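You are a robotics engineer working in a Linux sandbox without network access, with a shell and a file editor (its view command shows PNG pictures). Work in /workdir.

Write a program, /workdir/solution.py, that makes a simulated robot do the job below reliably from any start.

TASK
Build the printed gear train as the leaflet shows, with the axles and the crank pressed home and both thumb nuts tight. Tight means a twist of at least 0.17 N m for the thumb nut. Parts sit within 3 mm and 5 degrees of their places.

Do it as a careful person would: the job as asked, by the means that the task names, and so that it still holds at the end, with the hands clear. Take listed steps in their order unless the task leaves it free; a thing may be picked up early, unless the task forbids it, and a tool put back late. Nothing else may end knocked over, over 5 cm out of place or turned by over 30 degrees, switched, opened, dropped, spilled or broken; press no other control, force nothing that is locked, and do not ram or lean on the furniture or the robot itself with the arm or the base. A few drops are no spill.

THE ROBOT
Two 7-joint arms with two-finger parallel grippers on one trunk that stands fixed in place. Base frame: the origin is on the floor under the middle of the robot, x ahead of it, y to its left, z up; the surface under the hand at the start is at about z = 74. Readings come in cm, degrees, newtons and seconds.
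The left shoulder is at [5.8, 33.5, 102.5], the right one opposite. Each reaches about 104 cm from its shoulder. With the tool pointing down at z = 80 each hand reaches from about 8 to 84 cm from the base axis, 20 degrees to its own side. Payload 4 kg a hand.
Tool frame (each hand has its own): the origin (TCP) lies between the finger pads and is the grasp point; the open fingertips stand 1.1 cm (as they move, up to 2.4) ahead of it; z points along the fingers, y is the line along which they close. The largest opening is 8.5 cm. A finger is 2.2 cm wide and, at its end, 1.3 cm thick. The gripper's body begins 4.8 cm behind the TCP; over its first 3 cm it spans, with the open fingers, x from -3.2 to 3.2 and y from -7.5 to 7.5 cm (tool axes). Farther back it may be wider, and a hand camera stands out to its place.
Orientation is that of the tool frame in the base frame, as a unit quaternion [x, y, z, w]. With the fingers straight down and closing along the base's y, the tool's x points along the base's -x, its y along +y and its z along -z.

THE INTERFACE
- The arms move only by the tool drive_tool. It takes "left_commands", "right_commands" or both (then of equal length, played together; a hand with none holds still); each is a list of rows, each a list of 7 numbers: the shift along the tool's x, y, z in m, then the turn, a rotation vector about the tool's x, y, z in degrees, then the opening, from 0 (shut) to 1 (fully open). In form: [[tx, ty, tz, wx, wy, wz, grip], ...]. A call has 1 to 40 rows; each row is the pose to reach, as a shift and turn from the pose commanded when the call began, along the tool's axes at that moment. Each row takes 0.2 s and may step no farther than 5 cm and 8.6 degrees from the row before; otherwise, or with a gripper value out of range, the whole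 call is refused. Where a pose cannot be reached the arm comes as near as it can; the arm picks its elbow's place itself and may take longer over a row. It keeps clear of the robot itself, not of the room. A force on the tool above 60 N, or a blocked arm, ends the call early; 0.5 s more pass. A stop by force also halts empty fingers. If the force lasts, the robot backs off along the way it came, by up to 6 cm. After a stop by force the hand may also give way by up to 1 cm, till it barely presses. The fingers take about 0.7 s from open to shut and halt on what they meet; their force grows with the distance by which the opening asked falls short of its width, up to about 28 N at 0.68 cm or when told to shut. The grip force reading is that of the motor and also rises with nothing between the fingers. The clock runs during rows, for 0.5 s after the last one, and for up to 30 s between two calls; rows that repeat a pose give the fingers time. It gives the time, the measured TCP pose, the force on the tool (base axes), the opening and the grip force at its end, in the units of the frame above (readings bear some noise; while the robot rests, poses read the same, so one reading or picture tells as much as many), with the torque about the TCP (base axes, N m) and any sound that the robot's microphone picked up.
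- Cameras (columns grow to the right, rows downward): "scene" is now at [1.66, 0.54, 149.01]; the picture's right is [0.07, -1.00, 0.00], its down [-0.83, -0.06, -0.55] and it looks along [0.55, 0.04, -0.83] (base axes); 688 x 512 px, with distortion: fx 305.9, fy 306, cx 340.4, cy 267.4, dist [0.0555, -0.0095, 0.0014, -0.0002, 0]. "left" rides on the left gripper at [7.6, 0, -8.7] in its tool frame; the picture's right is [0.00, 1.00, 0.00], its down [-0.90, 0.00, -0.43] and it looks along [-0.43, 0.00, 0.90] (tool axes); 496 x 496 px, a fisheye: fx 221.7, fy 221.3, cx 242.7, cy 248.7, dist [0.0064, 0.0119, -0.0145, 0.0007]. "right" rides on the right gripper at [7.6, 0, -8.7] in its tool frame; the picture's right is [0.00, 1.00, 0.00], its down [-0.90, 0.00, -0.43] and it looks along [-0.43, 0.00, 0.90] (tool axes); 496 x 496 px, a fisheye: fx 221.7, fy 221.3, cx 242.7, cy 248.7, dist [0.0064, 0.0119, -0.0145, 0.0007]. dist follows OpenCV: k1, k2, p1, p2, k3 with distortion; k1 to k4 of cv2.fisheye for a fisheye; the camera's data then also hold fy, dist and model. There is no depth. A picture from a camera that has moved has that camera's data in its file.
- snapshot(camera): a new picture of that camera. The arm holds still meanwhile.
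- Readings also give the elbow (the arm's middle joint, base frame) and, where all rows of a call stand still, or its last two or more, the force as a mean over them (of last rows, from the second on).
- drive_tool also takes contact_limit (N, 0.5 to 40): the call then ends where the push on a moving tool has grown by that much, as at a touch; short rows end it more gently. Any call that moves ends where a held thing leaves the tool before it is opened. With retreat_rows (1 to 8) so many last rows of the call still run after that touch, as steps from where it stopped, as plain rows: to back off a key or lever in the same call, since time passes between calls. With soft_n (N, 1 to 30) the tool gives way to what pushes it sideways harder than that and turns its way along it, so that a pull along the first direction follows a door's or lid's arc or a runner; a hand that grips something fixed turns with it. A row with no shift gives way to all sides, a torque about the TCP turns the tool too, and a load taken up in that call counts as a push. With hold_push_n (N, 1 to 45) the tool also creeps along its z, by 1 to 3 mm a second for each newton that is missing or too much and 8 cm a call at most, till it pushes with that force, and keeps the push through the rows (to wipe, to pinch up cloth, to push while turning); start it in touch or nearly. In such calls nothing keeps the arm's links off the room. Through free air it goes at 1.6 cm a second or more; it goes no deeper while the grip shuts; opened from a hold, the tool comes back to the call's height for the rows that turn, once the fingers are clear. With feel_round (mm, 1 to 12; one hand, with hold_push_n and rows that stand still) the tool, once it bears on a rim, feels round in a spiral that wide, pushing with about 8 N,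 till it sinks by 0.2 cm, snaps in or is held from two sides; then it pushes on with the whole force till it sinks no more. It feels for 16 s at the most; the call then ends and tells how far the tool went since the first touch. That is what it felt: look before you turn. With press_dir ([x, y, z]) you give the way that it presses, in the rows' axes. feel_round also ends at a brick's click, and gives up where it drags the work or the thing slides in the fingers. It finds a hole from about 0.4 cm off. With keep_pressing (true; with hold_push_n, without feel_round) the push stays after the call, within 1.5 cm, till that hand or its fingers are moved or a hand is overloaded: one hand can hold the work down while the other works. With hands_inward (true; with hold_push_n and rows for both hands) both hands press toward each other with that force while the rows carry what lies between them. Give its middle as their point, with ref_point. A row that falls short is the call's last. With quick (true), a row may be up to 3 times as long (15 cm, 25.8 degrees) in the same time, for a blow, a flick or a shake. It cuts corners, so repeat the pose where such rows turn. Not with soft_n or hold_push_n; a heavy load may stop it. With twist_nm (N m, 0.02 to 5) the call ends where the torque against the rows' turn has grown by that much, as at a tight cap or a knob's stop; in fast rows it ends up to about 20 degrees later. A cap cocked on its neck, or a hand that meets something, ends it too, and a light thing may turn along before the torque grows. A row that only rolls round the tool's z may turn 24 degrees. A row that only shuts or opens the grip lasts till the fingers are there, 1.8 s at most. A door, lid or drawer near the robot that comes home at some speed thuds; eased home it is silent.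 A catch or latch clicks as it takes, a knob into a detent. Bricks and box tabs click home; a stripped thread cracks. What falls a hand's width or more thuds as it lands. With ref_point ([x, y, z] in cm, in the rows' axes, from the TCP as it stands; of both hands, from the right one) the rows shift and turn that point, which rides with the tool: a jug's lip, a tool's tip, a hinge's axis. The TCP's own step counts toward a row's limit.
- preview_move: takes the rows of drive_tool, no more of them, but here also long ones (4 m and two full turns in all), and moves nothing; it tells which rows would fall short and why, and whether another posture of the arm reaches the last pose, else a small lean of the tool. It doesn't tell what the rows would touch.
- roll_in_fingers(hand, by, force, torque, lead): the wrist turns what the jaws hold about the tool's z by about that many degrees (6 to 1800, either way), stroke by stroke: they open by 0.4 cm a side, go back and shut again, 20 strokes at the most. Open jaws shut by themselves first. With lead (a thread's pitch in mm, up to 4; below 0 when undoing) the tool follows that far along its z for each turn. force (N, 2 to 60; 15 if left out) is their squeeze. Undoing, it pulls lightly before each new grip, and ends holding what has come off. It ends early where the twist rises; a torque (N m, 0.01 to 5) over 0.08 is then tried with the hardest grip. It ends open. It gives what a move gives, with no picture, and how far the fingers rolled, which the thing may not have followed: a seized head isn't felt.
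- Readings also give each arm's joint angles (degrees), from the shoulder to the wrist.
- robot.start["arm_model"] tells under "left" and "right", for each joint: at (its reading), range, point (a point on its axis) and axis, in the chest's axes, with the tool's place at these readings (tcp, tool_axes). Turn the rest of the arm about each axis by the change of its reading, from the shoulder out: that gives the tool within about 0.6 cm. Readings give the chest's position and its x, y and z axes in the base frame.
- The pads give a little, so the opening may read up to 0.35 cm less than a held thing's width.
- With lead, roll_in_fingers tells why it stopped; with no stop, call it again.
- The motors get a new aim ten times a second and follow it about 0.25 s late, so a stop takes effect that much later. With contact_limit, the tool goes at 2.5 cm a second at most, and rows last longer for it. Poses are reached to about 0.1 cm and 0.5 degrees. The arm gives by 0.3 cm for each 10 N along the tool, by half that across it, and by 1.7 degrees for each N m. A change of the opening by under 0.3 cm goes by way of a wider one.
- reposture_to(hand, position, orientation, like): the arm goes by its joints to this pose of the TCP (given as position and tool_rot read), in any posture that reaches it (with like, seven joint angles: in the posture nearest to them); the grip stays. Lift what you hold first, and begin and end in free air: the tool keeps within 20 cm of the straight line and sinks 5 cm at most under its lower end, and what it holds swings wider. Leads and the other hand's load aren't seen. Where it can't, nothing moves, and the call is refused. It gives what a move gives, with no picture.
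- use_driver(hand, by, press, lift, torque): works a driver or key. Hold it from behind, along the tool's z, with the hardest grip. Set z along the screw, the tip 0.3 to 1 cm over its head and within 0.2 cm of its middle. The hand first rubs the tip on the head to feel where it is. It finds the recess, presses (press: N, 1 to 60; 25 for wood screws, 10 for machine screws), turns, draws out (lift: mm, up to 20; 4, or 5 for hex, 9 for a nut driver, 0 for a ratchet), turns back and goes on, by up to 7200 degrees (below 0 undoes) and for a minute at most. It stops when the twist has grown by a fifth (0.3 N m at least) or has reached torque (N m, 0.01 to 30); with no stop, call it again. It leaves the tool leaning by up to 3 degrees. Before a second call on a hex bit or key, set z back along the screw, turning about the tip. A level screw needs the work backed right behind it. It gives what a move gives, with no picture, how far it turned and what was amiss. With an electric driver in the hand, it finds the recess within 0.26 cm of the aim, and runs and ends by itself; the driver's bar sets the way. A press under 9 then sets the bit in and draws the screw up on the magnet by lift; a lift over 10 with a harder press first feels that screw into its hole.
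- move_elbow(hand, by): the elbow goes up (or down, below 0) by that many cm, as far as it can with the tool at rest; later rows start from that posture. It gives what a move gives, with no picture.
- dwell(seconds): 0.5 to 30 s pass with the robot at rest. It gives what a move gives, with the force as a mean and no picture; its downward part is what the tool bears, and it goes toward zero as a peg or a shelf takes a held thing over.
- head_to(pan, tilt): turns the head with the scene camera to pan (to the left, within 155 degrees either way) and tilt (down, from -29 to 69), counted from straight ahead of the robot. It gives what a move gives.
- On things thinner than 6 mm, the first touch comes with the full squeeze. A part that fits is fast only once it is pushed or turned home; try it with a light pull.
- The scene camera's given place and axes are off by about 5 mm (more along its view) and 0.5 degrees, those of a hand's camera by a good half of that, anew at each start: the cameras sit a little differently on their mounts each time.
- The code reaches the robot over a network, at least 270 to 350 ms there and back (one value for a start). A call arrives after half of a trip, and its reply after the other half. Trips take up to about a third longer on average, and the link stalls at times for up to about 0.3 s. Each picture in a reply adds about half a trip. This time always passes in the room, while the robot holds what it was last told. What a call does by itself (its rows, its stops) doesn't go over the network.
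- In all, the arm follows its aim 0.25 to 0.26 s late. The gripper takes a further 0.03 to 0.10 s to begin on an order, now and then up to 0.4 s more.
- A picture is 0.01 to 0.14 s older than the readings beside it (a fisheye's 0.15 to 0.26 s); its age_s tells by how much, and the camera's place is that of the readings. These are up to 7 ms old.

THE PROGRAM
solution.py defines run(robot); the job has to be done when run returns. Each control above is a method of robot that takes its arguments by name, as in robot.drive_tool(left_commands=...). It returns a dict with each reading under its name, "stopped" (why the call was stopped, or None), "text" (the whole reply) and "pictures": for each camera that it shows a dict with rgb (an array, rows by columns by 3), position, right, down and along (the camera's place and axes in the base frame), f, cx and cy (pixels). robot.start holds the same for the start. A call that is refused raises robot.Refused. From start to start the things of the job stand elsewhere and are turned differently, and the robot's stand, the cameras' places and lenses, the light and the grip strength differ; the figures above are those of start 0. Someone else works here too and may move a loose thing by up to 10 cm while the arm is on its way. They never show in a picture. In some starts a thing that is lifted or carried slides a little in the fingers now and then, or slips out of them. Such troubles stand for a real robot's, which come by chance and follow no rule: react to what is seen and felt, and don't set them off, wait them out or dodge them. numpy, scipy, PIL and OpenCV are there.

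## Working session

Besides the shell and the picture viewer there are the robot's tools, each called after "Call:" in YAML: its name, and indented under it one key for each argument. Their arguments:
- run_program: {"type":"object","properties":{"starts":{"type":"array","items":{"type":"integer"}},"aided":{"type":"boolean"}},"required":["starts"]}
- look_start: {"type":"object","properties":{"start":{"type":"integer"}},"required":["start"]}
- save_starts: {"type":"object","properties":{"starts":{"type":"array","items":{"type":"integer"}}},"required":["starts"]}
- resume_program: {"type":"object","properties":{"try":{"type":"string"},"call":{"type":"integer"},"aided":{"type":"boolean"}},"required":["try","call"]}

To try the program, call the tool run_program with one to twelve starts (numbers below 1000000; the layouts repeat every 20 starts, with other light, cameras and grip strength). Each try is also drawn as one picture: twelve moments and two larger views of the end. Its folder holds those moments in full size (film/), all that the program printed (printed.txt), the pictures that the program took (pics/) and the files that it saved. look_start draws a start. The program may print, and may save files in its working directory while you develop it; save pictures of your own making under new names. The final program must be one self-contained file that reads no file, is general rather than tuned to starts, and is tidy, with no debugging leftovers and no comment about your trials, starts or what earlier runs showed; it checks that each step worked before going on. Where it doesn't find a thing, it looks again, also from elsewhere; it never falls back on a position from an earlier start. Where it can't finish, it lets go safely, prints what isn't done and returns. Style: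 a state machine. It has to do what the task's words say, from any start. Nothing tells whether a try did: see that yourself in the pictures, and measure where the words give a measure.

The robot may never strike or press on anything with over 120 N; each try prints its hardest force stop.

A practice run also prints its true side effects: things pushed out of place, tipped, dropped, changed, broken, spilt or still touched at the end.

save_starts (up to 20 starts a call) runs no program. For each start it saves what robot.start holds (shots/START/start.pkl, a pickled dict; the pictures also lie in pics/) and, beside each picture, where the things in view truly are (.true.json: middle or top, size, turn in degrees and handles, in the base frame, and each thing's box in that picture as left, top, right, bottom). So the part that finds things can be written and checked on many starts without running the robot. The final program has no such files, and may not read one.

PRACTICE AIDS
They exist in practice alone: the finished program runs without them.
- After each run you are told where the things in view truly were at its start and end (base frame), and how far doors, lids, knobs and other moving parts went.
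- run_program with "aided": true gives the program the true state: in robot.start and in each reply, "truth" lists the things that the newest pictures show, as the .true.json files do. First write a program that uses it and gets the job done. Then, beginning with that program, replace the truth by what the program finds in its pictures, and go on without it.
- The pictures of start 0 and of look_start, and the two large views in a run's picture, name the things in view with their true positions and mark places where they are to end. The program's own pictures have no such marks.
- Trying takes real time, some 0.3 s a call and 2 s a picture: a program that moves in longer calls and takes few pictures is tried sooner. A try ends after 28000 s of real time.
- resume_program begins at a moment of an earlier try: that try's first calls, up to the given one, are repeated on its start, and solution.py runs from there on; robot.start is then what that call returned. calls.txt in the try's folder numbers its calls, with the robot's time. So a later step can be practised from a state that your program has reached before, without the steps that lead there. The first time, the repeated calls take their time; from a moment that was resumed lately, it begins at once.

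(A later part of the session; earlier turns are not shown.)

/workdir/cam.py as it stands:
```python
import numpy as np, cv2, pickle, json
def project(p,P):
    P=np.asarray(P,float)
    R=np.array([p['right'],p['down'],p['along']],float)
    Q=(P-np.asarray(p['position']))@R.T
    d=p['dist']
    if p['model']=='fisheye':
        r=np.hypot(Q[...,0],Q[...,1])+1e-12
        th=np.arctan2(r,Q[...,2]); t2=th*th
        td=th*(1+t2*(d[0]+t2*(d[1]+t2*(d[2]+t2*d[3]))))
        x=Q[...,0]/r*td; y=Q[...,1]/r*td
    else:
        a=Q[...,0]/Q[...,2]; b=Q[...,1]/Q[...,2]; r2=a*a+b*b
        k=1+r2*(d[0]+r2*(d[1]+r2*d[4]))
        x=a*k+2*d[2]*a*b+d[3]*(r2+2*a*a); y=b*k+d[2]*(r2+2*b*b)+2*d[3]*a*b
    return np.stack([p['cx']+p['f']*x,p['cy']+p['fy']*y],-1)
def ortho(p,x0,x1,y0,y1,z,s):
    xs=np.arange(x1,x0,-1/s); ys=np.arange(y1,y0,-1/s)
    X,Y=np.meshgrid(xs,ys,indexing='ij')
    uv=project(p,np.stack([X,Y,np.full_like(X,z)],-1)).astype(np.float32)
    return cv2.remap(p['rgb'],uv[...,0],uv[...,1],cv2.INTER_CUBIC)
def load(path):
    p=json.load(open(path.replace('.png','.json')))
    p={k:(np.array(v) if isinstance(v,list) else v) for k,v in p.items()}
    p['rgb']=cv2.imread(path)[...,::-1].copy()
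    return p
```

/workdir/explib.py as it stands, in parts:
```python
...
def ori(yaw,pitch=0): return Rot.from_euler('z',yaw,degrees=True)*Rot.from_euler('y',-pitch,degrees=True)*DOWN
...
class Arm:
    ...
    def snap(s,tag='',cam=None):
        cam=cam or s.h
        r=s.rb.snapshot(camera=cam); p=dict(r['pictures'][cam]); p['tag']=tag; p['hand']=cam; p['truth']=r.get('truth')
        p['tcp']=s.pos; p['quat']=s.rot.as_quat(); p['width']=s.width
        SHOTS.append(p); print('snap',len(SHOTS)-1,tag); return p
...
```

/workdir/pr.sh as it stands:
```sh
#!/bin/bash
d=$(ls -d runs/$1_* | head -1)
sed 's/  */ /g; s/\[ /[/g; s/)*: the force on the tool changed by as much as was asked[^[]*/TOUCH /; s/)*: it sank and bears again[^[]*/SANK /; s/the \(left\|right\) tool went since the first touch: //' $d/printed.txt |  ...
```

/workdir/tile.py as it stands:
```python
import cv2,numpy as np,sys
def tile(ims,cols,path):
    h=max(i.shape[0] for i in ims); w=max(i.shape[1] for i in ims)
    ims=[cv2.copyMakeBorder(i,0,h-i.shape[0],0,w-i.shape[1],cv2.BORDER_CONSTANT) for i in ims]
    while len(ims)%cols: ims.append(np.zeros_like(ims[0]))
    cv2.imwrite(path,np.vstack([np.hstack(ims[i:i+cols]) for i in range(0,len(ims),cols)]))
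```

View /workdir/runs/008_start0/film.png

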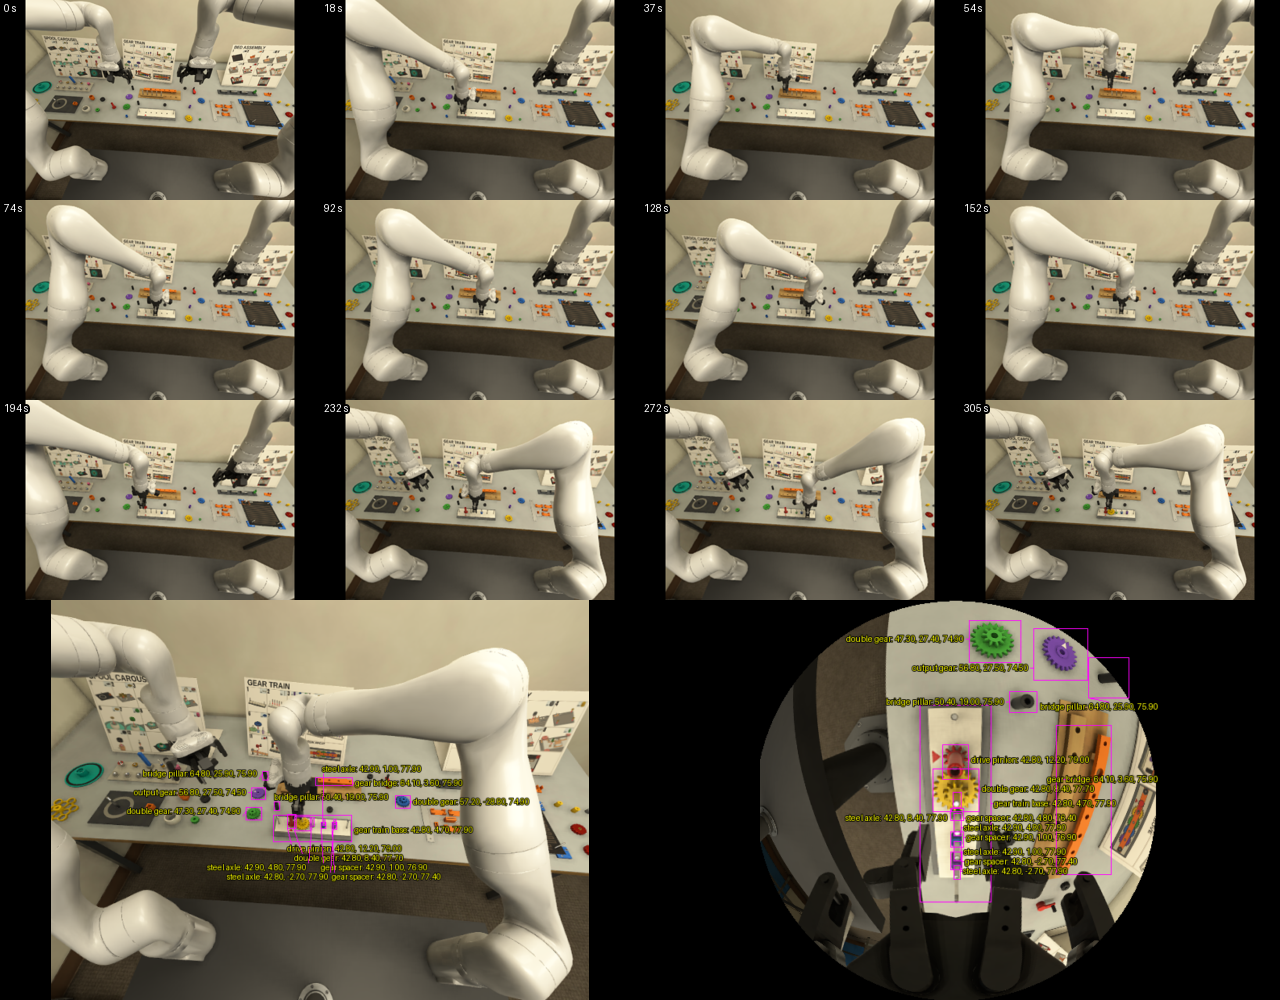

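```bash
cd /workdir; ./pr.sh 009 420 | grep -v '^snap' | tail -42; python3 - <<'E'
import json,glob,numpy as np
for s in range(20):
    T={}
    for f in glob.glob(f'shots/{s}/pics/*.true.json')+glob.glob(f'shots/{s}/*.true.json'):
        d=json.load(open(f))
        if s==0: print(f,str(d)[:900])
        break
E
```

```text
grip dt=1.6 p=[42.84 8.51 80.24] e=[0.02 0. 0.12] er=[0. 0. -0.] F=[-0.4 0.1 3.6] M=[0.0, -0.01, 0.02] w=0.81 
m0 dt=1.4 p=[42.83 8.52 80.24] e=[0. 0. 1.24] er=[0.1 0.2 -0. ] F=[0.8 -0.2 0.3] M=[0.0, 0.0, 0.04] w=0.81 TOUCH 
m4.5 dt=1.6 p=[42.81 8.52 80.26] e=[-0.02 0. 1.26] er=[-0. 0.2 0.1] F=[-0.1 -0.6 -0.5] M=[-0.02, 0.06, -0.01] w=0.81 TOUCH 
m9 dt=1.5 p=[42.81 8.55 80.26] e=[-0.02 0.04 1.26] er=[-0.1 0.1 0.1] F=[-1. -0.1 -0.6] M=[0.05, 0.05, 0.04] w=0.81 TOUCH 
m13.5 dt=1.4 p=[42.79 8.55 80.26] e=[-0.04 0.04 1.26] er=[-0.1 -0.2 0.1] F=[-0.8 -1.3 -0.1] M=[-0.02, 0.08, 0.02] w=0.81 TOUCH 
m18 dt=1.5 p=[42.8 8.5 80.28] e=[-0.03 -0.02 1.28] er=[0.4 0.1 -0.2] F=[-1.6 0.1 0.2] M=[0.02, 0.06, -0.01] w=0.81 TOUCH 
m2 dt=1.5 p=[42.8 8.52 80.28] e=[-0.03 0. 1.28] er=[0.1 0.1 0.3] F=[-2.4 2.2 -0.7] M=[0.08, 0.09, 0.04] w=0.81 TOUCH 
m7 dt=1.5 p=[42.79 8.53 80.29] e=[-0.04 0.01 1.29] er=[-0.1 -0.1 -0.5] F=[-1.1 0. 0.5] M=[0.08, 0.05, -0.04] w=0.81 TOUCH 
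m11 dt=1.4 p=[42.82 8.53 80.29] e=[-0.01 0.01 1.29] er=[-0. 0.2 0.2] F=[-3.6 0.1 -0.6] M=[0.01, 0.14, -0.01] w=0.81 TOUCH 
 [('gear', [42.8, 8.5, 76.9], 62.0, 0), ('axle', [42.7, 12.2, 77.9], 90.0, 2), ('axle', [42.8, 8.5, 78.0], 102.0, 1), ('axle', [42.9, 4.7, 77.9], 90.0, 2), ('axle', [42.8, 0.9, 77.9], 97.0, 1)]
grip dt=1.5 p=[47.3 27.44 77.4 ] e=[0. 0.03 0.03] er=[-0.1 0. 0.1] F=[-0.2 0.1 -0.2] M=[0.04, 0.01, -0.05] w=2.94 
over dt=1.5 p=[42.79 4.72 84.37] e=[-0.05 -0.08 -0.08] er=[0. 0. -0.2] F=[0.7 0. 0.4] M=[-0.04, 0.03, -0.02] w=2.94 
touch dt=4.0 p=[42.74 4.82 83.14] e=[-0.08 0.04 0.02] er=[0. 0. -0.1] F=[0.6 0.1 -0.5] M=[0.0, -0.02, 0.03] w=2.94 
m0 dt=4.1 p=[42.77 4.84 80.29] e=[-0.07 0.04 0.34] er=[-0.2 0. -0.2] F=[0.8 -1.5 0.5] M=[-0.05, -0.05, 0.0] w=2.94 TOUCH 
 [('gear', [42.8, 8.5, 76.9], 61.0, 0), ('gear', [42.8, 4.8, 77.8], 68.0, 0), ('axle', [42.7, 12.2, 77.9], 90.0, 2), ('axle', [42.8, 8.5, 78.0], 102.0, 1), ('axle', [42.8, 4.8, 77.9], 90.0, 2), ('axle', [42.8, 0.9, 77.9], 97.0, 1)]
grip dt=1.7 p=[57.22 -28.89 77.44] e=[0.02 -0.05 0.06] er=[0. 0. 0.] F=[-0.9 0. 0.5] M=[-0.02, -0.01, 0.03] w=2.91 
over dt=1.5 p=[42.91 0.95 84.52] e=[0.06 0.03 0.03] er=[0. 0. 0.1] F=[0.2 0.1 -1.6] M=[-0.01, -0.01, -0.03] w=2.91 
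touch dt=4.1 p=[42.81 0.91 83.2 ] e=[-0.06 -0.03 -0. ] er=[0. 0. 0.] F=[0.6 -0.5 0. ] M=[0.01, -0.03, 0.01] w=2.91 
m0 dt=3.5 p=[42.89 0.87 81.12] e=[0.04 -0.05 0.23] er=[0. 0. 0.1] F=[0.1 -1. 1. ] M=[0.01, 0.01, -0.01] w=2.91 dTOUCH 
 [('gear', [42.8, 8.5, 76.9], 60.0, 0), ('gear', [42.8, 4.8, 77.8], 70.0, 0), ('gear', [42.9, 1.0, 78.5], 100.0, 2), ('axle', [42.7, 12.2, 77.9], 90.0, 2), ('axle', [42.8, 8.5, 78.0], 102.0, 1), ('axle', [42.8, 4.8, 77.9], 90.0, 2), ('axle', [42.9, 1.0, 77.9], 97.0, 1)]
grip dt=1.6 p=[56.84 27.49 76.13] e=[0.04 -0. -0. ] er=[-0. -0.1 0.1] F=[0.3 0.7 -0.9] M=[0.0, -0.01, 0.01] w=5.45 
over dt=1.5 p=[42.87 -2.67 83.18] e=[0.01 0.08 0. ] er=[-0. -0. 0.1] F=[0. 1.3 -0.7] M=[0.02, 0.0, -0.03] w=5.45 
touch dt=2.7 p=[42.95 -2.84 82.79] e=[0.09 -0.13 0.91] er=[-0. -0. 0.] F=[-1.3 0.9 -0.1] M=[0.0, 0.02, 0.01] w=5.45 TOUCH 
feel dt=3.4 p=[42.91 -2.91 80.83] e=[-0.04 -0.07 -1.96] er=[0.4 0.4 -0.1] F=[0.1 1. 1.1] M=[0.01, -0.01, 0.02] w=5.45 SANK ['[-0.1, 0.0, -1.92]']
m0 dt=1.8 p=[42.84 -2.78 80.84] e=[-0.02 -0.03 0.36] er=[0.1 0.2 0. ] F=[0.1 -0.8 0.4] M=[-0.03, -0.03, -0.01] w=5.45 TOUCH 
 [('gear', [42.8, 8.5, 76.9], 60.0, 0), ('gear', [42.8, 4.8, 77.8], 70.0, 0), ('gear', [42.9, 1.0, 78.5], 100.0, 2), ('gear', [42.8, -2.7, 79.2], 66.0, 0), ('axle', [42.7, 12.2, 77.9], 90.0, 2), ('axle', [42.8, 8.5, 78.0], 102.0, 1), ('axle', [42.8, 4.8, 77.9], 90.0, 2), ('axle', [42.9, 1.0, 77.9], 97.0, 1)]
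grip dt=1.6 p=[50.51 18.96 78.24] e=[0.07 -0.02 0.02] er=[0.1 0.3 0. ] F=[-0.5 0.1 0.4] M=[-0.01, 0.01, 0.03] w=1.6 
over dt=1.5 p=[42.71 16.7 86.34] e=[-0.1 -0.03 -0.1 ] er=[0.1 0.1 0.2] F=[0.5 -0.2 1. ] M=[0.03, 0.0, -0.03] w=1.6 
touch dt=2.8 p=[42.81 16.77 85.96] e=[0.03 0.05 0.85] er=[0.1 0.1 0.1] F=[-0.8 -1.2 0.3] M=[0.0, 0.02, -0.01] w=1.6 TOUCH 
feel dt=12.3 p=[42.72 16.71 80.21] e=[-0.09 -0.06 -5.73] er=[0.6 -0.4 -0. ] F=[0.6 0.5 -0.2] M=[0.02, 0.0, -0.01] w=1.6 SANK ['[-0.04, -0.05, -0.01]']
down dt=1.4 p=[42.73 16.7 80.21] e=[-0.08 -0.03 0.32] er=[0.3 -0. 0. ] F=[-0.6 -0.2 0.9] M=[0.02, -0.02, 0.01] w=1.6 TOUCH 
grip dt=1.6 p=[64.88 25.91 78.17] e=[0.07 0. -0.02] er=[0.1 -0.3 -0. ] F=[0.5 0.2 1.1] M=[0.01, 0.02, 0.0] w=1.55 
over dt=1.5 p=[42.85 -7.22 86.44] e=[-0.02 0.01 0.07] er=[0.2 -0.1 0. ] F=[0.2 -0.2 0.3] M=[0.01, -0.02, 0.01] w=1.55 
touch dt=2.7 p=[42.94 -7.3 85.98] e=[0.08 -0.08 0.88] er=[0.2 -0.1 -0. ] F=[0.4 0. 0.6] M=[0.0, 0.03, 0.01] w=1.55 TOUCH 
feel dt=5.9 p=[42.83 -7.36 80.19] e=[-0.11 -0.06 -5.76] er=[-0.2 0.2 -0.2] F=[-0.1 1.2 0.4] M=[0.04, -0.03, -0.02] w=1.55 SANK ['[-0.11, -0.05, -5.77]']
down dt=1.3 p=[42.83 -7.35 80.19] e=[-0.04 -0.12 0.37] er=[0.2 -0. -0.2] F=[0.1 0.8 -0.1] M=[0.01, 0.0, 0.02] w=1.55 TOUCH 
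 [('pillar', [42.8, -7.3, 77.9], -136.0, 0), ('pillar', [42.8, 16.7, 77.9], 145.0, 0), ('axle', [42.7, 12.2, 77.9], 90.0, 2), ('axle', [42.8, 8.5, 78.0], 102.0, 1), ('axle', [42.8, 4.8, 77.9], 90.0, 1), ('axle', [42.9, 1.0, 77.9], 97.0, 1)]
grip dt=1.8 p=[64.08 3.75 77.41] e=[0.01 0.06 0.01] er=[0.1 -0.2 0.1] F=[-0.5 0.2 -0.4] M=[-0.06, 0.0, -0.02] w=2.17 
over dt=1.4 p=[42.85 4.89 84.26] e=[0.01 0.02 0. ] er=[-0. -0. 0.] F=[0.4 0.3 -0.2] M=[-0.02, -0.02, -0.01] w=2.17 
touch dt=5.4 p=[42.86 4.9 82.58] e=[0.02 0.03 1.02] er=[-0. -0. 0.] F=[0.4 0.3 0.4] M=[0.01, 0.01, 0.02] w=2.17 TOUCH 
 [('pillar', [42.8, -7.3, 77.9], -136.0, 0), ('pillar', [42.8, 16.7, 77.9], 145.0, 0), ('bridge', [42.9, 4.8, 81.1], -90.0, 0), ('axle', [42.7, 12.2, 77.9], 90.0, 2), ('axle', [42.8, 8.5, 78.0], 102.0, 1), ('axle', [42.8, 4.7, 77.9], 90.0, 1), ('axle', [42.8, 1.0, 77.9], 97.0, 1)]
real 343.78201174736023
shots/0/pics/000_scene.true.json {'time_s': 0.0, 'things': [{'name': 'gear train base', 'centre': [42.8, 4.7, 77.9], 'size': [27.4, 8.4, 7.9], 'yaw': -90.0, 'tilt': 0, 'foot_top_z': [74.0, 81.9], 'box': [284, 275, 384, 309]}, {'name': 'bridge pillar', 'centre': [64.8, 25.9, 75.9], 'size': [1.6, 1.6, 3.8], 'yaw': -136.0, 'tilt': 0, 'foot_top_z': [74.0, 77.8], 'box': [270, 219, 278, 231]}, {'name': 'bridge pillar', 'centre': [50.4, 19.0, 75.9], 'size': [1.6, 1.6, 3.8], 'yaw': 145.0, 'tilt': 0, 'foot_top_z': [74.0, 77.8], 'box': [285, 258, 292, 269]}, {'name': 'drive pinion', 'centre': [46.1, 36.4, 77.0], 'size': [2.9, 2.8, 6.0], 'yaw': -116.0, 'tilt': 0, 'foot_top_z': [74.0, 80.0], 'box': [218, 262, 232, 280]}, {'name': 'double gear', 'centre': [41.1, -18.2, 74.9], 'size': [5.4, 5.4, 1.8], 'yaw': 62.0, 'tilt': 0, 'foot_top_z': [74.0, 75.8], 'box': [407, 294, 428, 312]}, {'name': 'double gear',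 'centre': [47.3, 27.4, 74.9]
```

```bash
cd /workdir; cat > truth.py <<'E'
import json,glob,numpy as np
def truth(s):
    T=[]
    for f in sorted(glob.glob(f'/workdir/shots/{s}/pics/*.true.json')):
        for t in json.load(open(f))['things']:
            if not any(u['name']==t['name'] and u['centre']==t['centre'] for u in T): T.append(t)
    return T
E
python3 - <<'E'
from truth import *
names=set()
for s in range(20):
    T=truth(s); names|={t['name'] for t in T}
    far=[]
    for t in T:
        c=np.array(t['centre'])
        d=min(np.hypot(c[0]-5.8,c[1]-33.5),np.hypot(c[0]-5.8,c[1]+33.5))
        if d>63: far.append((t['name'].split()[-1],t['centre'][:2],round(d)))
    print(s,len(T),far)
print(names)
E
```

```text
0 16 [('bridge', [64.1, 3.6], 66)]
1 16 [('spacer', [68.4, -14.6], 65)]
2 16 [('gear', [68.3, 9.1], 67)]
3 16 []
4 16 []
5 16 []
6 16 [('pillar', [75.3, -4.4], 75), ('bridge', [69.8, -7.9], 69), ('axle', [65.0, 5.2], 66), ('axle', [64.9, 1.6], 67), ('axle', [64.8, -2.0], 67), ('axle', [64.7, -5.6], 65)]
7 16 [('spacer', [71.5, -31.7], 66), ('bridge', [63.4, -3.0], 65)]
8 16 [('pillar', [69.5, 8.2], 69), ('spacer', [70.2, -4.0], 71), ('spacer', [72.2, 15.2], 69), ('bridge', [63.9, -7.0], 64)]
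9 16 [('pillar', [66.0, -9.5], 65)]
10 16 []
11 16 []
12 16 [('pillar', [63.9, 7.5], 64), ('pinion', [67.2, 2.9], 69)]
13 16 []
14 16 [('spacer', [72.1, -12.7], 69), ('bridge', [63.9, 3.0], 66)]
15 16 [('pinion', [68.0, 18.7], 64)]
16 16 []
17 16 []
18 16 [('pillar', [72.7, -3.2], 73), ('spacer', [68.6, -20.7], 64), ('bridge', [63.9, -2.0], 66)]
19 16 [('pinion', [73.6, 25.8], 68), ('bridge', [71.3, 2.5], 72), ('axle', [67.4, 15.9], 64), ('axle', [67.1, 12.3], 65), ('axle', [66.7, 8.7], 66), ('axle', [66.4, 5.2], 67)]
{'drive pinion', 'gear train base', 'gear spacer', 'gear bridge', 'double gear', 'steel axle', 'output gear', 'bridge pillar'}
```

View /workdir/start0/pics/000_left.png

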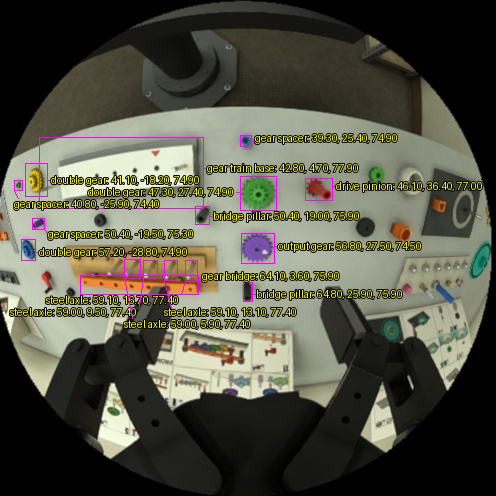

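```bash
cd /workdir; python3 - <<'E'
import pickle,numpy as np
np.set_printoptions(precision=2,suppress=True)
for s in (0,6):
  d=pickle.load(open(f'shots/{s}/start.pkl','rb'))
  print(d.keys())
  m=d['arm_model']
  for h in ('left','right'):
    print(h,m[h].keys() if isinstance(m[h],dict) else type(m[h]))
    print(m[h])
  print(d['chest position'],d['chest axes'])
E
```

```text
dict_keys(['stopped', 'text', 'time_s', 'left_position', 'left_tool_rot', 'left_contact_force', 'left_moment', 'left_gripper_width', 'left_grasp_force', 'left_joint angles', 'left_elbow', 'right_position', 'right_tool_rot', 'right_contact_force', 'right_moment', 'right_gripper_width', 'right_grasp_force', 'right_joint angles', 'right_elbow', 'chest position', 'chest axes', 'head pan, tilt', 'pictures', 'arm_model'])
left dict_keys(['at', 'range', 'point', 'axis', 'slides', 'tcp', 'tool_axes'])
{'at': [-22.95, 26.43, -49.66, 91.2, 20.9, 72.13, 149.76], 'range': [[-175.0, 175.0], [-126.0, 126.0], [-175.0, 175.0], [2.0, 145.0], [-175.0, 175.0], [-117.0, 117.0], [-175.0, 175.0]], 'point': [[6.0, 33.0, -12.84], [5.79, 33.49, 0.0], [14.16, 37.73, 18.84], [22.55, 40.83, 37.89], [39.45, 30.29, 31.72], [48.15, 25.2, 28.46], [48.14, 25.19, 11.72]], 'axis': [[0.0, 0.0, -1.0], [-0.3899, 0.9208, 0.0], [0.4099, 0.1736, 0.8955], [0.3761, 0.8623, -0.3392], [0.8223, -0.4793, -0.3069], [0.5037, 0.8639, 0.0004], [0.0002, 0.0003, -1.0]], 'slides': [False, False, False, False, False, False, False], 'tcp': [48.15, 25.2, -2.49], 'tool_axes': [[-1.0, 0.0002, -0.0002], [0.0002, 1.0, 0.0003], [0.0002, 0.0003, -1.0]]}
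right dict_keys(['at', 'range', 'point', 'axis', 'slides', 'tcp', 'tool_axes'])
{'at': [0.3, 21.49, -40.92, 80.62, 13.98, 82.95, 139.07], 'range': [[-175.0, 175.0], [-126.0, 126.0], [-175.0, 175.0], [2.0, 145.0], [-175.0, 175.0], [-117.0, 117.0], [-175.0, 175.0]], 'point': [[6.0, -33.0, -12.84], [6.0, -33.54, 0.0], [13.71, -34.13, 19.57], [21.03, -33.61, 39.3], [36.27, -19.58, 36.92], [44.21, -12.68, 35.64], [44.21, -12.65, 18.89]], 'axis': [[0.0, 0.0, 1.0], [-0.0053, 1.0, 0.0], [-0.3664, -0.0019, -0.9305], [-0.6134, 0.7524, 0.24], [-0.75, -0.6502, 0.1215], [-0.655, 0.7556, 0.0002], [-0.0008, -0.001, 1.0]], 'slides': [False, False, False, False, False, False, False], 'tcp': [44.22, -12.64, 4.69], 'tool_axes': [[-1.0, 0.0002, -0.0008], [0.0002, 1.0, 0.001], [0.0008, 0.001, -1.0]]}
[-0.0, -0.0, 102.49] [[1.0, 0.0, 0.0], [0.0, 1.0, 0.0], [0.0, 0.0, 1.0]]
dict_keys(['stopped', 'text', 'time_s', 'left_position', 'left_tool_rot', 'left_contact_force', 'left_moment', 'left_gripper_width', 'left_grasp_force', 'left_joint angles', 'left_elbow', 'right_position', 'right_tool_rot', 'right_contact_force', 'right_moment', 'right_gripper_width', 'right_grasp_force', 'right_joint angles', 'right_elbow', 'chest position', 'chest axes', 'head pan, tilt', 'pictures', 'arm_model'])
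left dict_keys(['at', 'range', 'point', 'axis', 'slides', 'tcp', 'tool_axes'])
{'at': [3.38, 20.28, -36.76, 76.4, 11.99, 87.17, 140.99], 'range': [[-175.0, 175.0], [-126.0, 126.0], [-175.0, 175.0], [2.0, 145.0], [-175.0, 175.0], [-117.0, 117.0], [-175.0, 175.0]], 'point': [[6.0, 33.0, -12.84], [6.03, 33.54, 0.0], [13.35, 33.74, 19.73], [20.24, 32.83, 39.6], [36.03, 19.24, 38.7], [44.24, 12.57, 38.18], [44.23, 12.55, 21.44]], 'axis': [[0.0, 0.0, -1.0], [0.0589, 0.9983, 0.0], [0.346, -0.0204, 0.938], [0.6076, 0.7667, -0.2074], [0.7762, -0.6285, -0.0493], [0.6293, 0.7772, 0.0], [0.0001, 0.0, -1.0]], 'slides': [False, False, False, False, False, False, False], 'tcp': [44.24, 12.55, 7.23], 'tool_axes': [[-1.0, -0.0003, -0.0001], [-0.0003, 1.0, 0.0], [0.0001, 0.0, -1.0]]}
right dict_keys(['at', 'range', 'point', 'axis', 'slides', 'tcp', 'tool_axes'])
{'at': [-41.39, 17.96, -76.87, 88.8, 17.52, 87.04, 144.29], 'range': [[-175.0, 175.0], [-126.0, 126.0], [-175.0, 175.0], [2.0, 145.0], [-175.0, 175.0], [-117.0, 117.0], [-175.0, 175.0]], 'point': [[6.0, -33.0, -12.84], [5.64, -33.4, 0.0], [10.09, -38.17, 20.01], [14.61, -41.96, 40.22], [31.16, -29.3, 39.36], [39.73, -23.11, 38.83], [39.75, -23.09, 22.09]], 'axis': [[0.0, 0.0, 1.0], [0.6612, 0.7502, 0.0], [-0.2313, 0.2038, -0.9513], [-0.5448, 0.783, 0.3002], [-0.8107, -0.5833, 0.0502], [-0.5841, 0.8117, -0.0005], [-0.0016, -0.0005, 1.0]], 'slides': [False, False, False, False, False, False, False], 'tcp': [39.77, -23.08, 7.88], 'tool_axes': [[-1.0, -0.0006, -0.0016], [-0.0006, 1.0, 0.0005], [0.0016, 0.0005, -1.0]]}
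[0.01, 0.0, 102.47] [[1.0, 0.0004, 0.0], [-0.0004, 1.0, 0.0], [0.0, 0.0, 1.0]]
```

```bash
cd /workdir; python3 - <<'E'
from cam import *; from tile import *
ims=[]
for s in (6,19,18,8):
    p=load(f'shots/{s}/pics/000_scene.png')
    im=cv2.resize(p['rgb'][90:370,130:560,::-1],None,fx=2,fy=2,interpolation=cv2.INTER_CUBIC); cv2.putText(im,str(s),(5,30),0,1,(0,0,255),2); ims.append(im)
tile(ims,2,'v/a.png')
E
```

```text
(no output)
```

View /workdir/v/a.png

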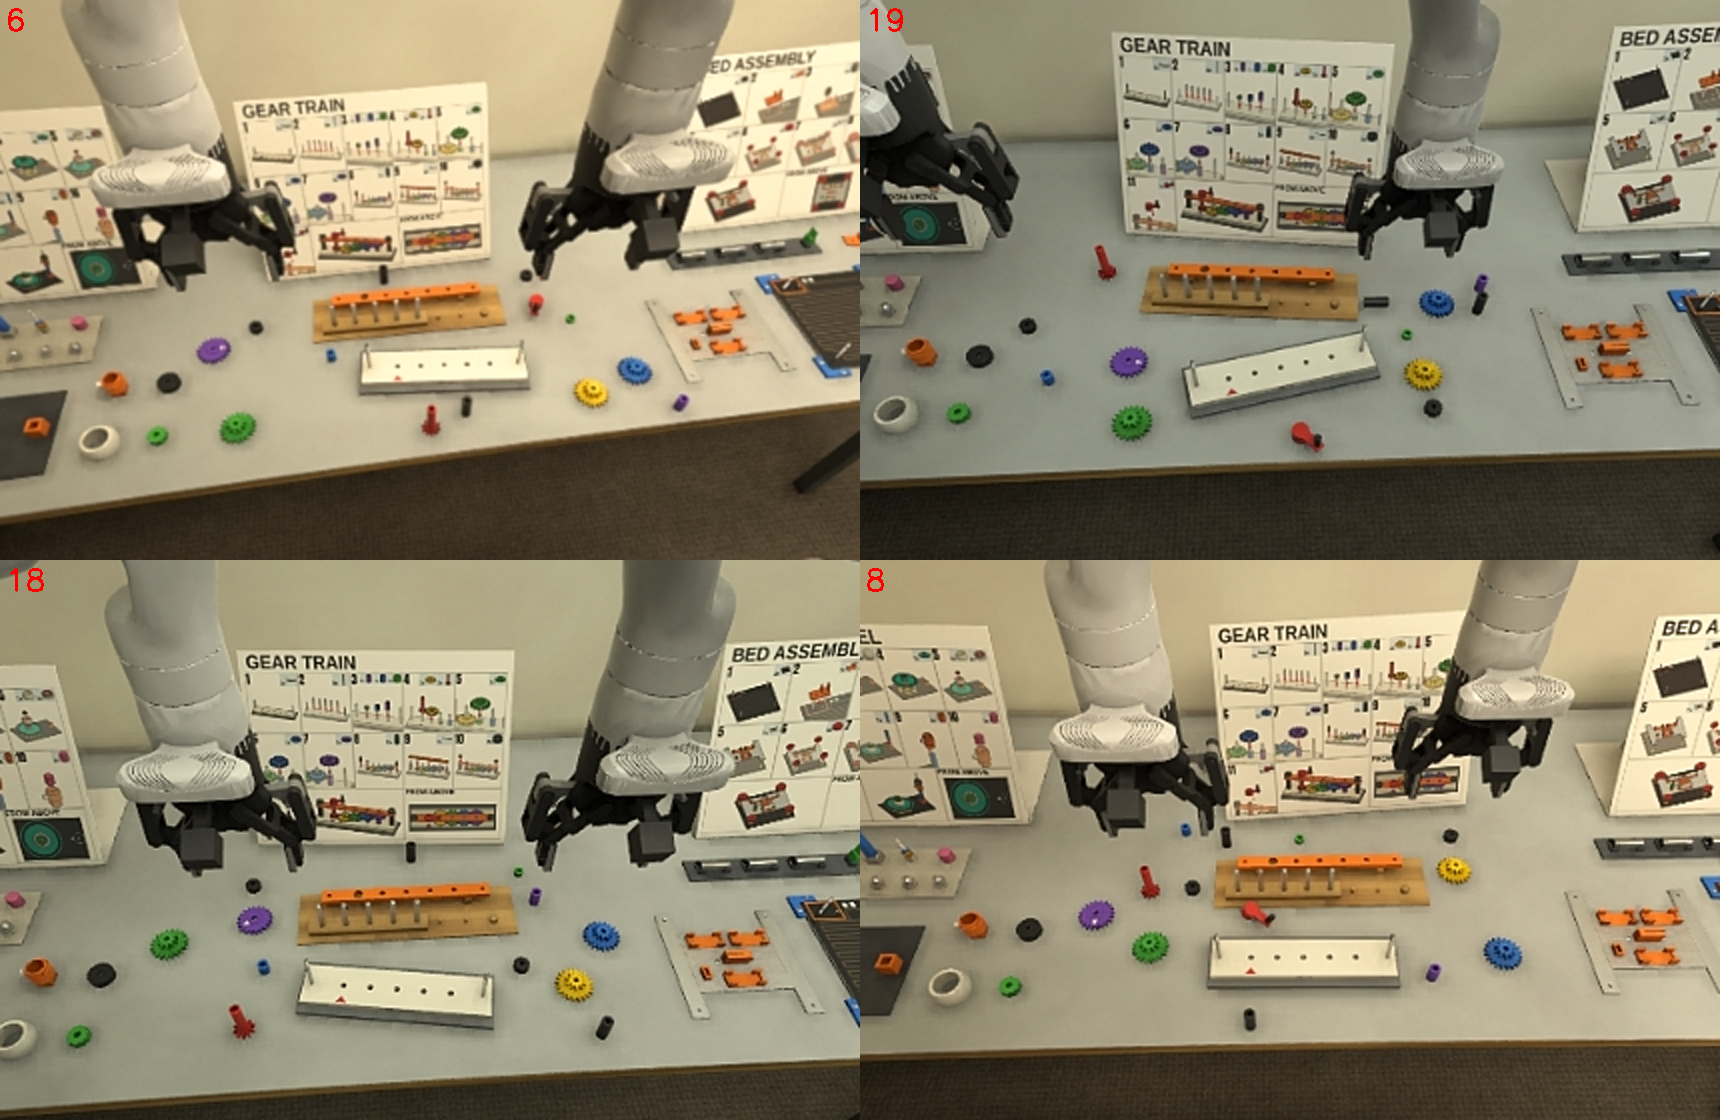

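```bash
cd /workdir; cat > exp_data.py <<'E'
def goto(a,p,yaw,pitch=0,g=None,hold=3):
    y0=getattr(a,'yaw',0); k=int(np.ceil(max(abs(yaw-y0),1)/150)); p0=a.p.copy(); p=np.array(p,float)
    for j in range(1,k+1): a.go(p0+(p-p0)*j/k,ori(y0+(yaw-y0)*j/k,pitch),g=g,hold=hold if j==k else 0,step=4.5)
    a.yaw=yaw
def camat(xy,z,yaw,pitch=0):
    o=ori(yaw,pitch).apply([7.6,0,-8.7]); return [xy[0]-o[0],xy[1]-o[1],z]
def go(L,R):
    T=[]
    def look(a,tag):
        p=a.snap(tag); p['joints']=a.r[a.h+'_joint angles']
        for t in p['truth'] or []:
            old=[u for u in T if u['name']==t['name'] and np.linalg.norm(np.subtract(u['centre'],t['centre']))<0.5]
            if not old: T.append(t); print('  new',t['name'],t['centre'],t['yaw'],t['tilt'],'tcp',a.pos)
    H=((L,1),(R,-1))
    for a,s in H: goto(a,[43,s*32,100],s*15,15); look(a,'survey')
    base=[t for t in T if 'base' in t['name']][0]['centre']
    for a,s in H:
        for xy in ((base[0]+12,s*32),(base[0]+12,s*10),(43,s*10)): goto(a,[*xy,100],s*15,15); look(a,'survey')
        for yaw,pitch in ((20,0),(90,25),(110,0),(90,-25),(200,0)):
            c=np.array(base[:2])+(ori(s*yaw).apply([1,0,0])[:2])*0.3*pitch
            goto(a,camat(c,90 if pitch>0 else 88,s*yaw,pitch),s*yaw,pitch); look(a,'calib')
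        goto(a,[43,s*32,100],s*15,15)
    L.snap('scene','scene')
    bridge=[t for t in T if 'bridge'==t['name'].split()[-1]][0]['centre']
    things=[t for t in T if 'base' not in t['name']]
    ax=[t for t in things if 'axle' in t['name']]
    things=[t for t in things if 'axle' not in t['name']]+ax[::2]
    for a,s in H:
        mine=sorted([t for t in things if (t['centre'][1]>=0)==(s>0)],key=lambda t:t['centre'][0])
        for t in mine:
            c=t['centre']; far=c[0]>bridge[0]+1
            yaw,pitch=(s*10,20) if far else (s*(90 if c[0]<bridge[0]-3 or 'bridge'==t['name'].split()[-1] else 30),0)
            try:
                if not far: goto(a,camat(c,86,yaw),yaw,g=0.45); look(a,'top '+t['name'])
                d=ori(yaw,pitch).apply([0,0,1]); p=np.array([c[0],c[1],75.5])-d*10.5/-d[2]
                goto(a,p,yaw,pitch,g=0.45); look(a,'over '+t['name'])
            except RuntimeError: print('reach',t['name'],c); a.p,a.R,a.var=a.pos,a.rot,0.1; a.yaw=yaw
        goto(a,[43,s*32,100],s*15,15)
E
cat explib.py exp_data.py > solution.py
```

```text
(no output)
```

Call:
run_program:
  starts: [8,17,6]
  aided: true

```text
start 8: the program ran to its end; ended at 143 s after 89 calls; force stops 0; side effects: none; picture: runs/010_start8/film.png
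truly, at the start (base frame, cm): gear train base middle [46.1, -3.7, 77.9], turned -91.0 degrees; bridge pillar middle [69.5, 8.2, 75.9], turned -13.0 degrees; bridge pillar middle [36.5, 3.9, 75.9], turned 89.0 degrees; drive pinion middle [59.7, 19.8, 77.0], turned 31.0 degrees; double gear middle [62.9, -28.7, 74.9], turned -6.0 degrees; double gear middle [49.2, 18.8, 74.9], turned -146.0 degrees; gear spacer middle [70.2, -4.0, 74.4], turned -47.0 degrees; double gear middle [47.2, -32.9, 74.9], turned 28.0 degrees; gear spacer middle [72.2, 15.2, 74.9], turned -84.0 degrees; output gear middle [55.2, 27.6, 74.5], turned -179.0 degrees; gear spacer middle [43.6, -22.0, 75.3], turned 2.0 degrees; gear bridge middle [63.9, -7.0, 75.9], turned -90.0 degrees; steel axle middle [58.8, 6.0, 77.4], turned 90.0 degrees; steel axle middle [58.8, 2.4, 77.4], turned 90.0 degrees; steel axle middle [58.8, -1.2, 77.4], turned 90.0 degrees; steel axle middle [58.8, -4.8, 77.4], turned 90.0 degrees
truly, at the end (base frame, cm): gear train base middle [46.1, -3.7, 77.9], turned -91.0 degrees; bridge pillar middle [69.5, 8.2, 75.9], turned -13.0 degrees; bridge pillar middle [36.5, 3.9, 75.9], turned 89.0 degrees; drive pinion middle [59.7, 19.8, 77.0], turned 31.0 degrees; double gear middle [62.9, -28.7, 74.9], turned -6.0 degrees; double gear middle [49.2, 18.8, 74.9], turned -146.0 degrees; gear spacer middle [70.2, -4.0, 74.4], turned -47.0 degrees; double gear middle [47.2, -32.9, 74.9], turned 28.0 degrees; gear spacer middle [72.2, 15.2, 74.9], turned -84.0 degrees; output gear middle [55.2, 27.6, 74.5], turned -179.0 degrees; gear spacer middle [43.6, -22.0, 75.3], turned 2.0 degrees; gear bridge middle [63.9, -7.0, 75.9], turned -90.0 degrees; steel axle middle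 [58.8, 6.0, 77.4], turned 90.0 degrees; steel axle middle [58.8, 2.4, 77.4], turned 90.0 degrees; steel axle middle [58.8, -1.2, 77.4], turned 90.0 degrees; steel axle middle [58.8, -4.8, 77.4], turned 90.0 degrees
snap 0 survey
  new gear train base [46.1, -3.7, 77.9] -91.0 0 tcp [42.99 32.07 99.99]
  new bridge pillar [69.5, 8.2, 75.9] -13.0 0 tcp [42.99 32.07 99.99]
  new bridge pillar [36.5, 3.9, 75.9] 89.0 0 tcp [42.99 32.07 99.99]
  new drive pinion [59.7, 19.8, 77.0] 31.0 0 tcp [42.99 32.07 99.99]
  new double gear [62.9, -28.7, 74.9] -6.0 0 tcp [42.99 32.07 99.99]
  new double gear [49.2, 18.8, 74.9] -146.0 0 tcp [42.99 32.07 99.99]
  new gear spacer [70.2, -4.0, 74.4] -47.0 0 tcp [42.99 32.07 99.99]
  new double gear [47.2, -32.9, 74.9] 28.0 0 tcp [42.99 32.07 99.99]
  new gear spacer [72.2, 15.2, 74.9] -84.0 0 tcp [42.99 32.07 99.99]
  new output gear [55.2, 27.6, 74.5] -179.0 0 tcp [42.99 32.07 99.99]
  new gear spacer [43.6, -22.0, 75.3] 2.0 0 tcp [42.99 32.07 99.99]
  new gear bridge [63.9, -7.0, 75.9] -90.0 0 tcp [42.99 32.07 99.99]
  new steel axle [58.8, 6.0, 77.4] 90.0 0 tcp [42.99 32.07 99.99]
  new steel axle [58.8, 2.4, 77.4] 90.0 0 tcp [42.99 32.07 99.99]
  new steel axle [58.8, -1.2, 77.4] 90.0 0 tcp [42.99 32.07 99.99]
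  new steel axle [58.8, -4.8, 77.4] 90.0 0 tcp [42.99 32.07 99.99]
snap 1 survey
snap 2 survey
snap 3 survey
snap 4 survey
snap 5 calib
snap 6 calib
snap 7 calib
snap 8 calib
snap 9 calib
snap 10 survey
snap 11 survey
snap 12 survey
snap 13 calib
snap 14 calib
snap 15 calib
snap 16 calib
snap 17 calib
snap 18 scene
snap 19 top bridge pillar
snap 20 over bridge pillar
snap 21 top double gear
snap 22 over double gear
snap 23 top output gear
snap 24 over output gear
snap 25 top steel axle
snap 26 over steel axle
snap 27 top drive pinion
snap 28 over drive pinion
snap 29 over bridge pillar
snap 30 over gear spacer
snap 31 top gear spacer
snap 32 over gear spacer
snap 33 top double gear
snap 34 over double gear
snap 35 top steel axle
snap 36 over steel axle
snap 37 top double gear
snap 38 over double gear
snap 39 top gear bridge
snap 40 over gear bridge
snap 41 over gear spacer
real 153.34107875823975

start 17: the program ran to its end; ended at 138 s after 86 calls; force stops 0; side effects: none; picture: runs/010_start17/film.png
truly, at the start (base frame, cm): gear train base middle [29.8, -2.4, 77.9], turned 74.0 degrees; bridge pillar middle [37.9, -19.5, 74.8], turned -92.0 degrees; bridge pillar middle [55.5, -18.6, 75.9], turned 155.0 degrees; drive pinion middle [37.3, 19.1, 77.0], turned -90.0 degrees; double gear middle [27.2, -33.2, 74.9], turned -54.0 degrees; double gear middle [50.0, 31.5, 74.9], turned 7.0 degrees; gear spacer middle [55.6, 1.5, 74.4], turned -42.0 degrees; double gear middle [44.9, -31.7, 74.9], turned 156.0 degrees; gear spacer middle [23.3, 14.5, 74.9], turned 105.0 degrees; output gear middle [33.8, 30.8, 74.5], turned 54.0 degrees; gear spacer middle [22.3, -19.8, 75.3], turned -96.0 degrees; gear bridge middle [48.4, -7.1, 75.9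], turned -93.0 degrees; steel axle middle [43.9, 6.1, 77.4], turned 87.0 degrees; steel axle middle [43.7, 2.5, 77.4], turned 87.0 degrees; steel axle middle [43.5, -1.1, 77.4], turned 87.0 degrees; steel axle middle [43.4, -4.7, 77.4], turned 87.0 degrees
truly, at the end (base frame, cm): gear train base middle [29.8, -2.4, 77.9], turned 74.0 degrees; bridge pillar middle [37.9, -19.5, 74.8], turned -92.0 degrees; bridge pillar middle [55.5, -18.6, 75.9], turned 155.0 degrees; drive pinion middle [37.3, 19.1, 77.0], turned -90.0 degrees; double gear middle [27.2, -33.2, 74.9], turned -54.0 degrees; double gear middle [50.0, 31.5, 74.9], turned 7.0 degrees; gear spacer middle [55.6, 1.5, 74.4], turned -42.0 degrees; double gear middle [44.9, -31.7, 74.9], turned 156.0 degrees; gear spacer middle [23.3, 14.5, 74.9], turned 105.0 degrees; output gear middle [33.8, 30.8, 74.5], turned 54.0 degrees; gear spacer middle [22.3, -19.8, 75.3], turned -96.0 degrees; gear bridge middle [48.4, -7.1, 75.9], turned -93.0 degrees; steel axle middle [43.9, 6.1, 77.4], turned 87.0 degrees; steel axle middle [43.7, 2.5, 77.4], turned 87.0 degrees; steel axle middle [43.5, -1.1, 77.4], turned 87.0 degrees; steel axle middle [43.4, -4.7, 77.4], turned 87.0 degrees
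snap 0 survey
  new gear train base [29.8, -2.4, 77.9] 74.0 0 tcp [42.99 32.04 99.94]
  new bridge pillar [37.9, -19.5, 74.8] -92.0 90 tcp [42.99 32.04 99.94]
  new bridge pillar [55.5, -18.6, 75.9] 155.0 0 tcp [42.99 32.04 99.94]
  new drive pinion [37.3, 19.1, 77.0] -90.0 0 tcp [42.99 32.04 99.94]
  new double gear [27.2, -33.2, 74.9] -54.0 0 tcp [42.99 32.04 99.94]
  new double gear [50.0, 31.5, 74.9] 7.0 0 tcp [42.99 32.04 99.94]
  new gear spacer [55.6, 1.5, 74.4] -42.0 0 tcp [42.99 32.04 99.94]
  new double gear [44.9, -31.7, 74.9] 156.0 0 tcp [42.99 32.04 99.94]
  new gear spacer [23.3, 14.5, 74.9] 105.0 0 tcp [42.99 32.04 99.94]
  new output gear [33.8, 30.8, 74.5] 54.0 0 tcp [42.99 32.04 99.94]
  new gear spacer [22.3, -19.8, 75.3] -96.0 0 tcp [42.99 32.04 99.94]
  new gear bridge [48.4, -7.1, 75.9] -93.0 0 tcp [42.99 32.04 99.94]
  new steel axle [43.9, 6.1, 77.4] 87.0 0 tcp [42.99 32.04 99.94]
  new steel axle [43.7, 2.5, 77.4] 87.0 0 tcp [42.99 32.04 99.94]
  new steel axle [43.5, -1.1, 77.4] 87.0 0 tcp [42.99 32.04 99.94]
  new steel axle [43.4, -4.7, 77.4] 87.0 0 tcp [42.99 32.04 99.94]
snap 1 survey
snap 2 survey
snap 3 survey
snap 4 survey
snap 5 calib
snap 6 calib
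snap 7 calib
snap 8 calib
snap 9 calib
snap 10 survey
snap 11 survey
snap 12 survey
snap 13 calib
snap 14 calib
snap 15 calib
snap 16 calib
snap 17 calib
snap 18 scene
snap 19 top gear spacer
snap 20 over gear spacer
snap 21 top output gear
snap 22 over output gear
snap 23 top drive pinion
snap 24 over drive pinion
snap 25 top steel axle
snap 26 over steel axle
snap 27 over double gear
snap 28 over gear spacer
  ! None ['right hand out of reach, approached as far as the arm can: row 10 (row 10: joint 4 at its end (1 is at the shoulder); short by 1.5 cm and 4.0 degrees)']
reach gear spacer [22.3, -19.8, 75.3]
snap 29 top double gear
snap 30 over double gear
snap 31 top bridge pillar
snap 32 over bridge pillar
snap 33 top steel axle
snap 34 over steel axle
snap 35 top double gear
snap 36 over double gear
snap 37 top gear bridge
snap 38 over gear bridge
snap 39 over bridge pillar
real 154.2388951778412

start 6: the program crashed; ended at 21 s after 13 calls; force stops 0; side effects: none; picture: runs/010_start6/film.png
truly, at the start (base frame, cm): gear train base middle [53.5, -11.9, 77.9], turned -96.0 degrees; bridge pillar middle [45.2, -14.0, 75.9], turned 72.0 degrees; bridge pillar middle [75.3, -4.4, 75.9], turned -130.0 degrees; drive pinion middle [43.3, -8.2, 77.0], turned 107.0 degrees; double gear middle [45.8, -34.3, 74.9], turned 162.0 degrees; double gear middle [47.7, 20.9, 74.9], turned 29.0 degrees; gear spacer middle [61.1, -35.7, 74.4], turned -61.0 degrees; double gear middle [48.9, -42.6, 74.9], turned 73.0 degrees; gear spacer middle [58.9, 6.2, 74.9], turned 124.0 degrees; output gear middle [63.3, 25.6, 74.5], turned -87.0 degrees; gear spacer middle [41.5, -46.8, 75.3], turned 157.0 degrees; gear bridge middle [69.8, -7.9, 75.9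], turned -92.0 degrees; steel axle middle [65.0, 5.2, 77.4], turned 88.0 degrees; steel axle middle [64.9, 1.6, 77.4], turned 88.0 degrees; steel axle middle [64.8, -2.0, 77.4], turned 88.0 degrees; steel axle middle [64.7, -5.6, 77.4], turned 88.0 degrees
truly, at the end (base frame, cm): gear train base middle [53.5, -11.9, 77.9], turned -96.0 degrees; bridge pillar middle [45.2, -14.0, 75.9], turned 72.0 degrees; bridge pillar middle [75.3, -4.4, 75.9], turned -130.0 degrees; drive pinion middle [43.3, -8.2, 77.0], turned 107.0 degrees; double gear middle [45.8, -34.3, 74.9], turned 162.0 degrees; double gear middle [47.7, 20.9, 74.9], turned 29.0 degrees; gear spacer middle [61.1, -35.7, 74.4], turned -61.0 degrees; double gear middle [48.9, -42.6, 74.9], turned 73.0 degrees; gear spacer middle [58.9, 6.2, 74.9], turned 124.0 degrees; output gear middle [63.3, 25.6, 74.5], turned -87.0 degrees; gear spacer middle [41.5, -46.8, 75.3], turned 157.0 degrees; gear bridge middle [69.8, -7.9, 75.9], turned -92.0 degrees; steel axle middle [65.0, 5.2, 77.4], turned 88.0 degrees; steel axle middle [64.9, 1.6, 77.4], turned 88.0 degrees; steel axle middle [64.8, -2.0, 77.4], turned 88.0 degrees; steel axle middle [64.7, -5.6, 77.4], turned 88.0 degrees
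snap 0 survey
  new gear train base [53.5, -11.9, 77.9] -96.0 0 tcp [43.   31.96 99.94]
  new bridge pillar [45.2, -14.0, 75.9] 72.0 0 tcp [43.   31.96 99.94]
  new bridge pillar [75.3, -4.4, 75.9] -130.0 0 tcp [43.   31.96 99.94]
  new drive pinion [43.3, -8.2, 77.0] 107.0 0 tcp [43.   31.96 99.94]
  new double gear [45.8, -34.3, 74.9] 162.0 0 tcp [43.   31.96 99.94]
  new double gear [47.7, 20.9, 74.9] 29.0 0 tcp [43.   31.96 99.94]
  new gear spacer [61.1, -35.7, 74.4] -61.0 0 tcp [43.   31.96 99.94]
  new double gear [48.9, -42.6, 74.9] 73.0 0 tcp [43.   31.96 99.94]
  new gear spacer [58.9, 6.2, 74.9] 124.0 0 tcp [43.   31.96 99.94]
  new output gear [63.3, 25.6, 74.5] -87.0 0 tcp [43.   31.96 99.94]
  new gear spacer [41.5, -46.8, 75.3] 157.0 0 tcp [43.   31.96 99.94]
  new gear bridge [69.8, -7.9, 75.9] -92.0 0 tcp [43.   31.96 99.94]
  new steel axle [65.0, 5.2, 77.4] 88.0 0 tcp [43.   31.96 99.94]
  new steel axle [64.9, 1.6, 77.4] 88.0 0 tcp [43.   31.96 99.94]
  new steel axle [64.8, -2.0, 77.4] 88.0 0 tcp [43.   31.96 99.94]
  new steel axle [64.7, -5.6, 77.4] 88.0 0 tcp [43.   31.96 99.94]
snap 1 survey
snap 2 survey
snap 3 survey
snap 4 survey
snap 5 calib
  ! None ['left hand out of reach, approached as far as the arm can: row 10 (row 10: joint 4, 6 at its end (1 is at the shoulder); short by 0.3 cm and 4.0 degrees)']
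real 27.14520263671875
Traceback (most recent call last):
  File "solution.py", line 55, in run
    try: go(L,R)
         ~~^^^^^
  File "solution.py", line 84, in go
    goto(a,camat(c,90 if pitch>0 else 88,s*yaw,pitch),s*yaw,pitch); look(a,'calib')
    ~~~~^^^^^^^^^^^^^^^^^^^^^^^^^^^^^^^^^^^^^^^^^^^^^^^^^^^^^^^^^^
  File "solution.py", line 66, in goto
    for j in range(1,k+1): a.go(p0+(p-p0)*j/k,ori(y0+(yaw-y0)*j/k,pitch),g=g,hold=hold if j==k else 0,step=4.5)
                           ~~~~^^^^^^^^^^^^^^^^^^^^^^^^^^^^^^^^^^^^^^^^^^^^^^^^^^^^^^^^^^^^^^^^^^^^^^^^^^^^^^^^
  File "solution.py", line 31, in go
    if 'out of reach' in s.r['text']: raise RuntimeError('reach')
                                      ^^^^^^^^^^^^^^^^^^^^^^^^^^^
RuntimeError: reach
```

```bash
cd /workdir; ls runs
```

```text
002_start1
003_start1
004_start0
005_start0
006_start0
007_start0
008_start0
009_start0
010_start17
010_start6
010_start8
```

```bash
cd /workdir; cat > sh.py <<'E'
import sys,glob; sys.path.insert(0,'/workdir')
from tile import *; from pin import *
def shots(run):
    run=run if '_' in run else run+'_*'
    return pickle.load(open(glob.glob(f'/workdir/runs/{run}/shots.pkl')[0],'rb'))
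def show(S,idx,cols=4,box=(130,360,153,333),f=2.6,out='/workdir/v/a.png'):
    ims=[]
    for i in idx:
        im=cv2.resize(S[i]['rgb'][box[0]:box[1],box[2]:box[3],::-1],None,fx=f,fy=f,interpolation=cv2.INTER_CUBIC); cv2.putText(im,f"{i} {S[i]['tag']}",(5,20),0,.6,(0,0,255),2); ims.append(im)
    tile(ims,cols,out)
E
python3 - <<'E'
from sh import *
S=shots('010_start8')
show(S,[0,1,2,3,4,10],3,(0,496,0,496),1.1)
show(S,[19,21,23,25,27,31,35,39,20,22,24,26,28,29,30,41],4,(100,280,153,333),2.3,'v/b.png')
E
```

```text
(no output)
```

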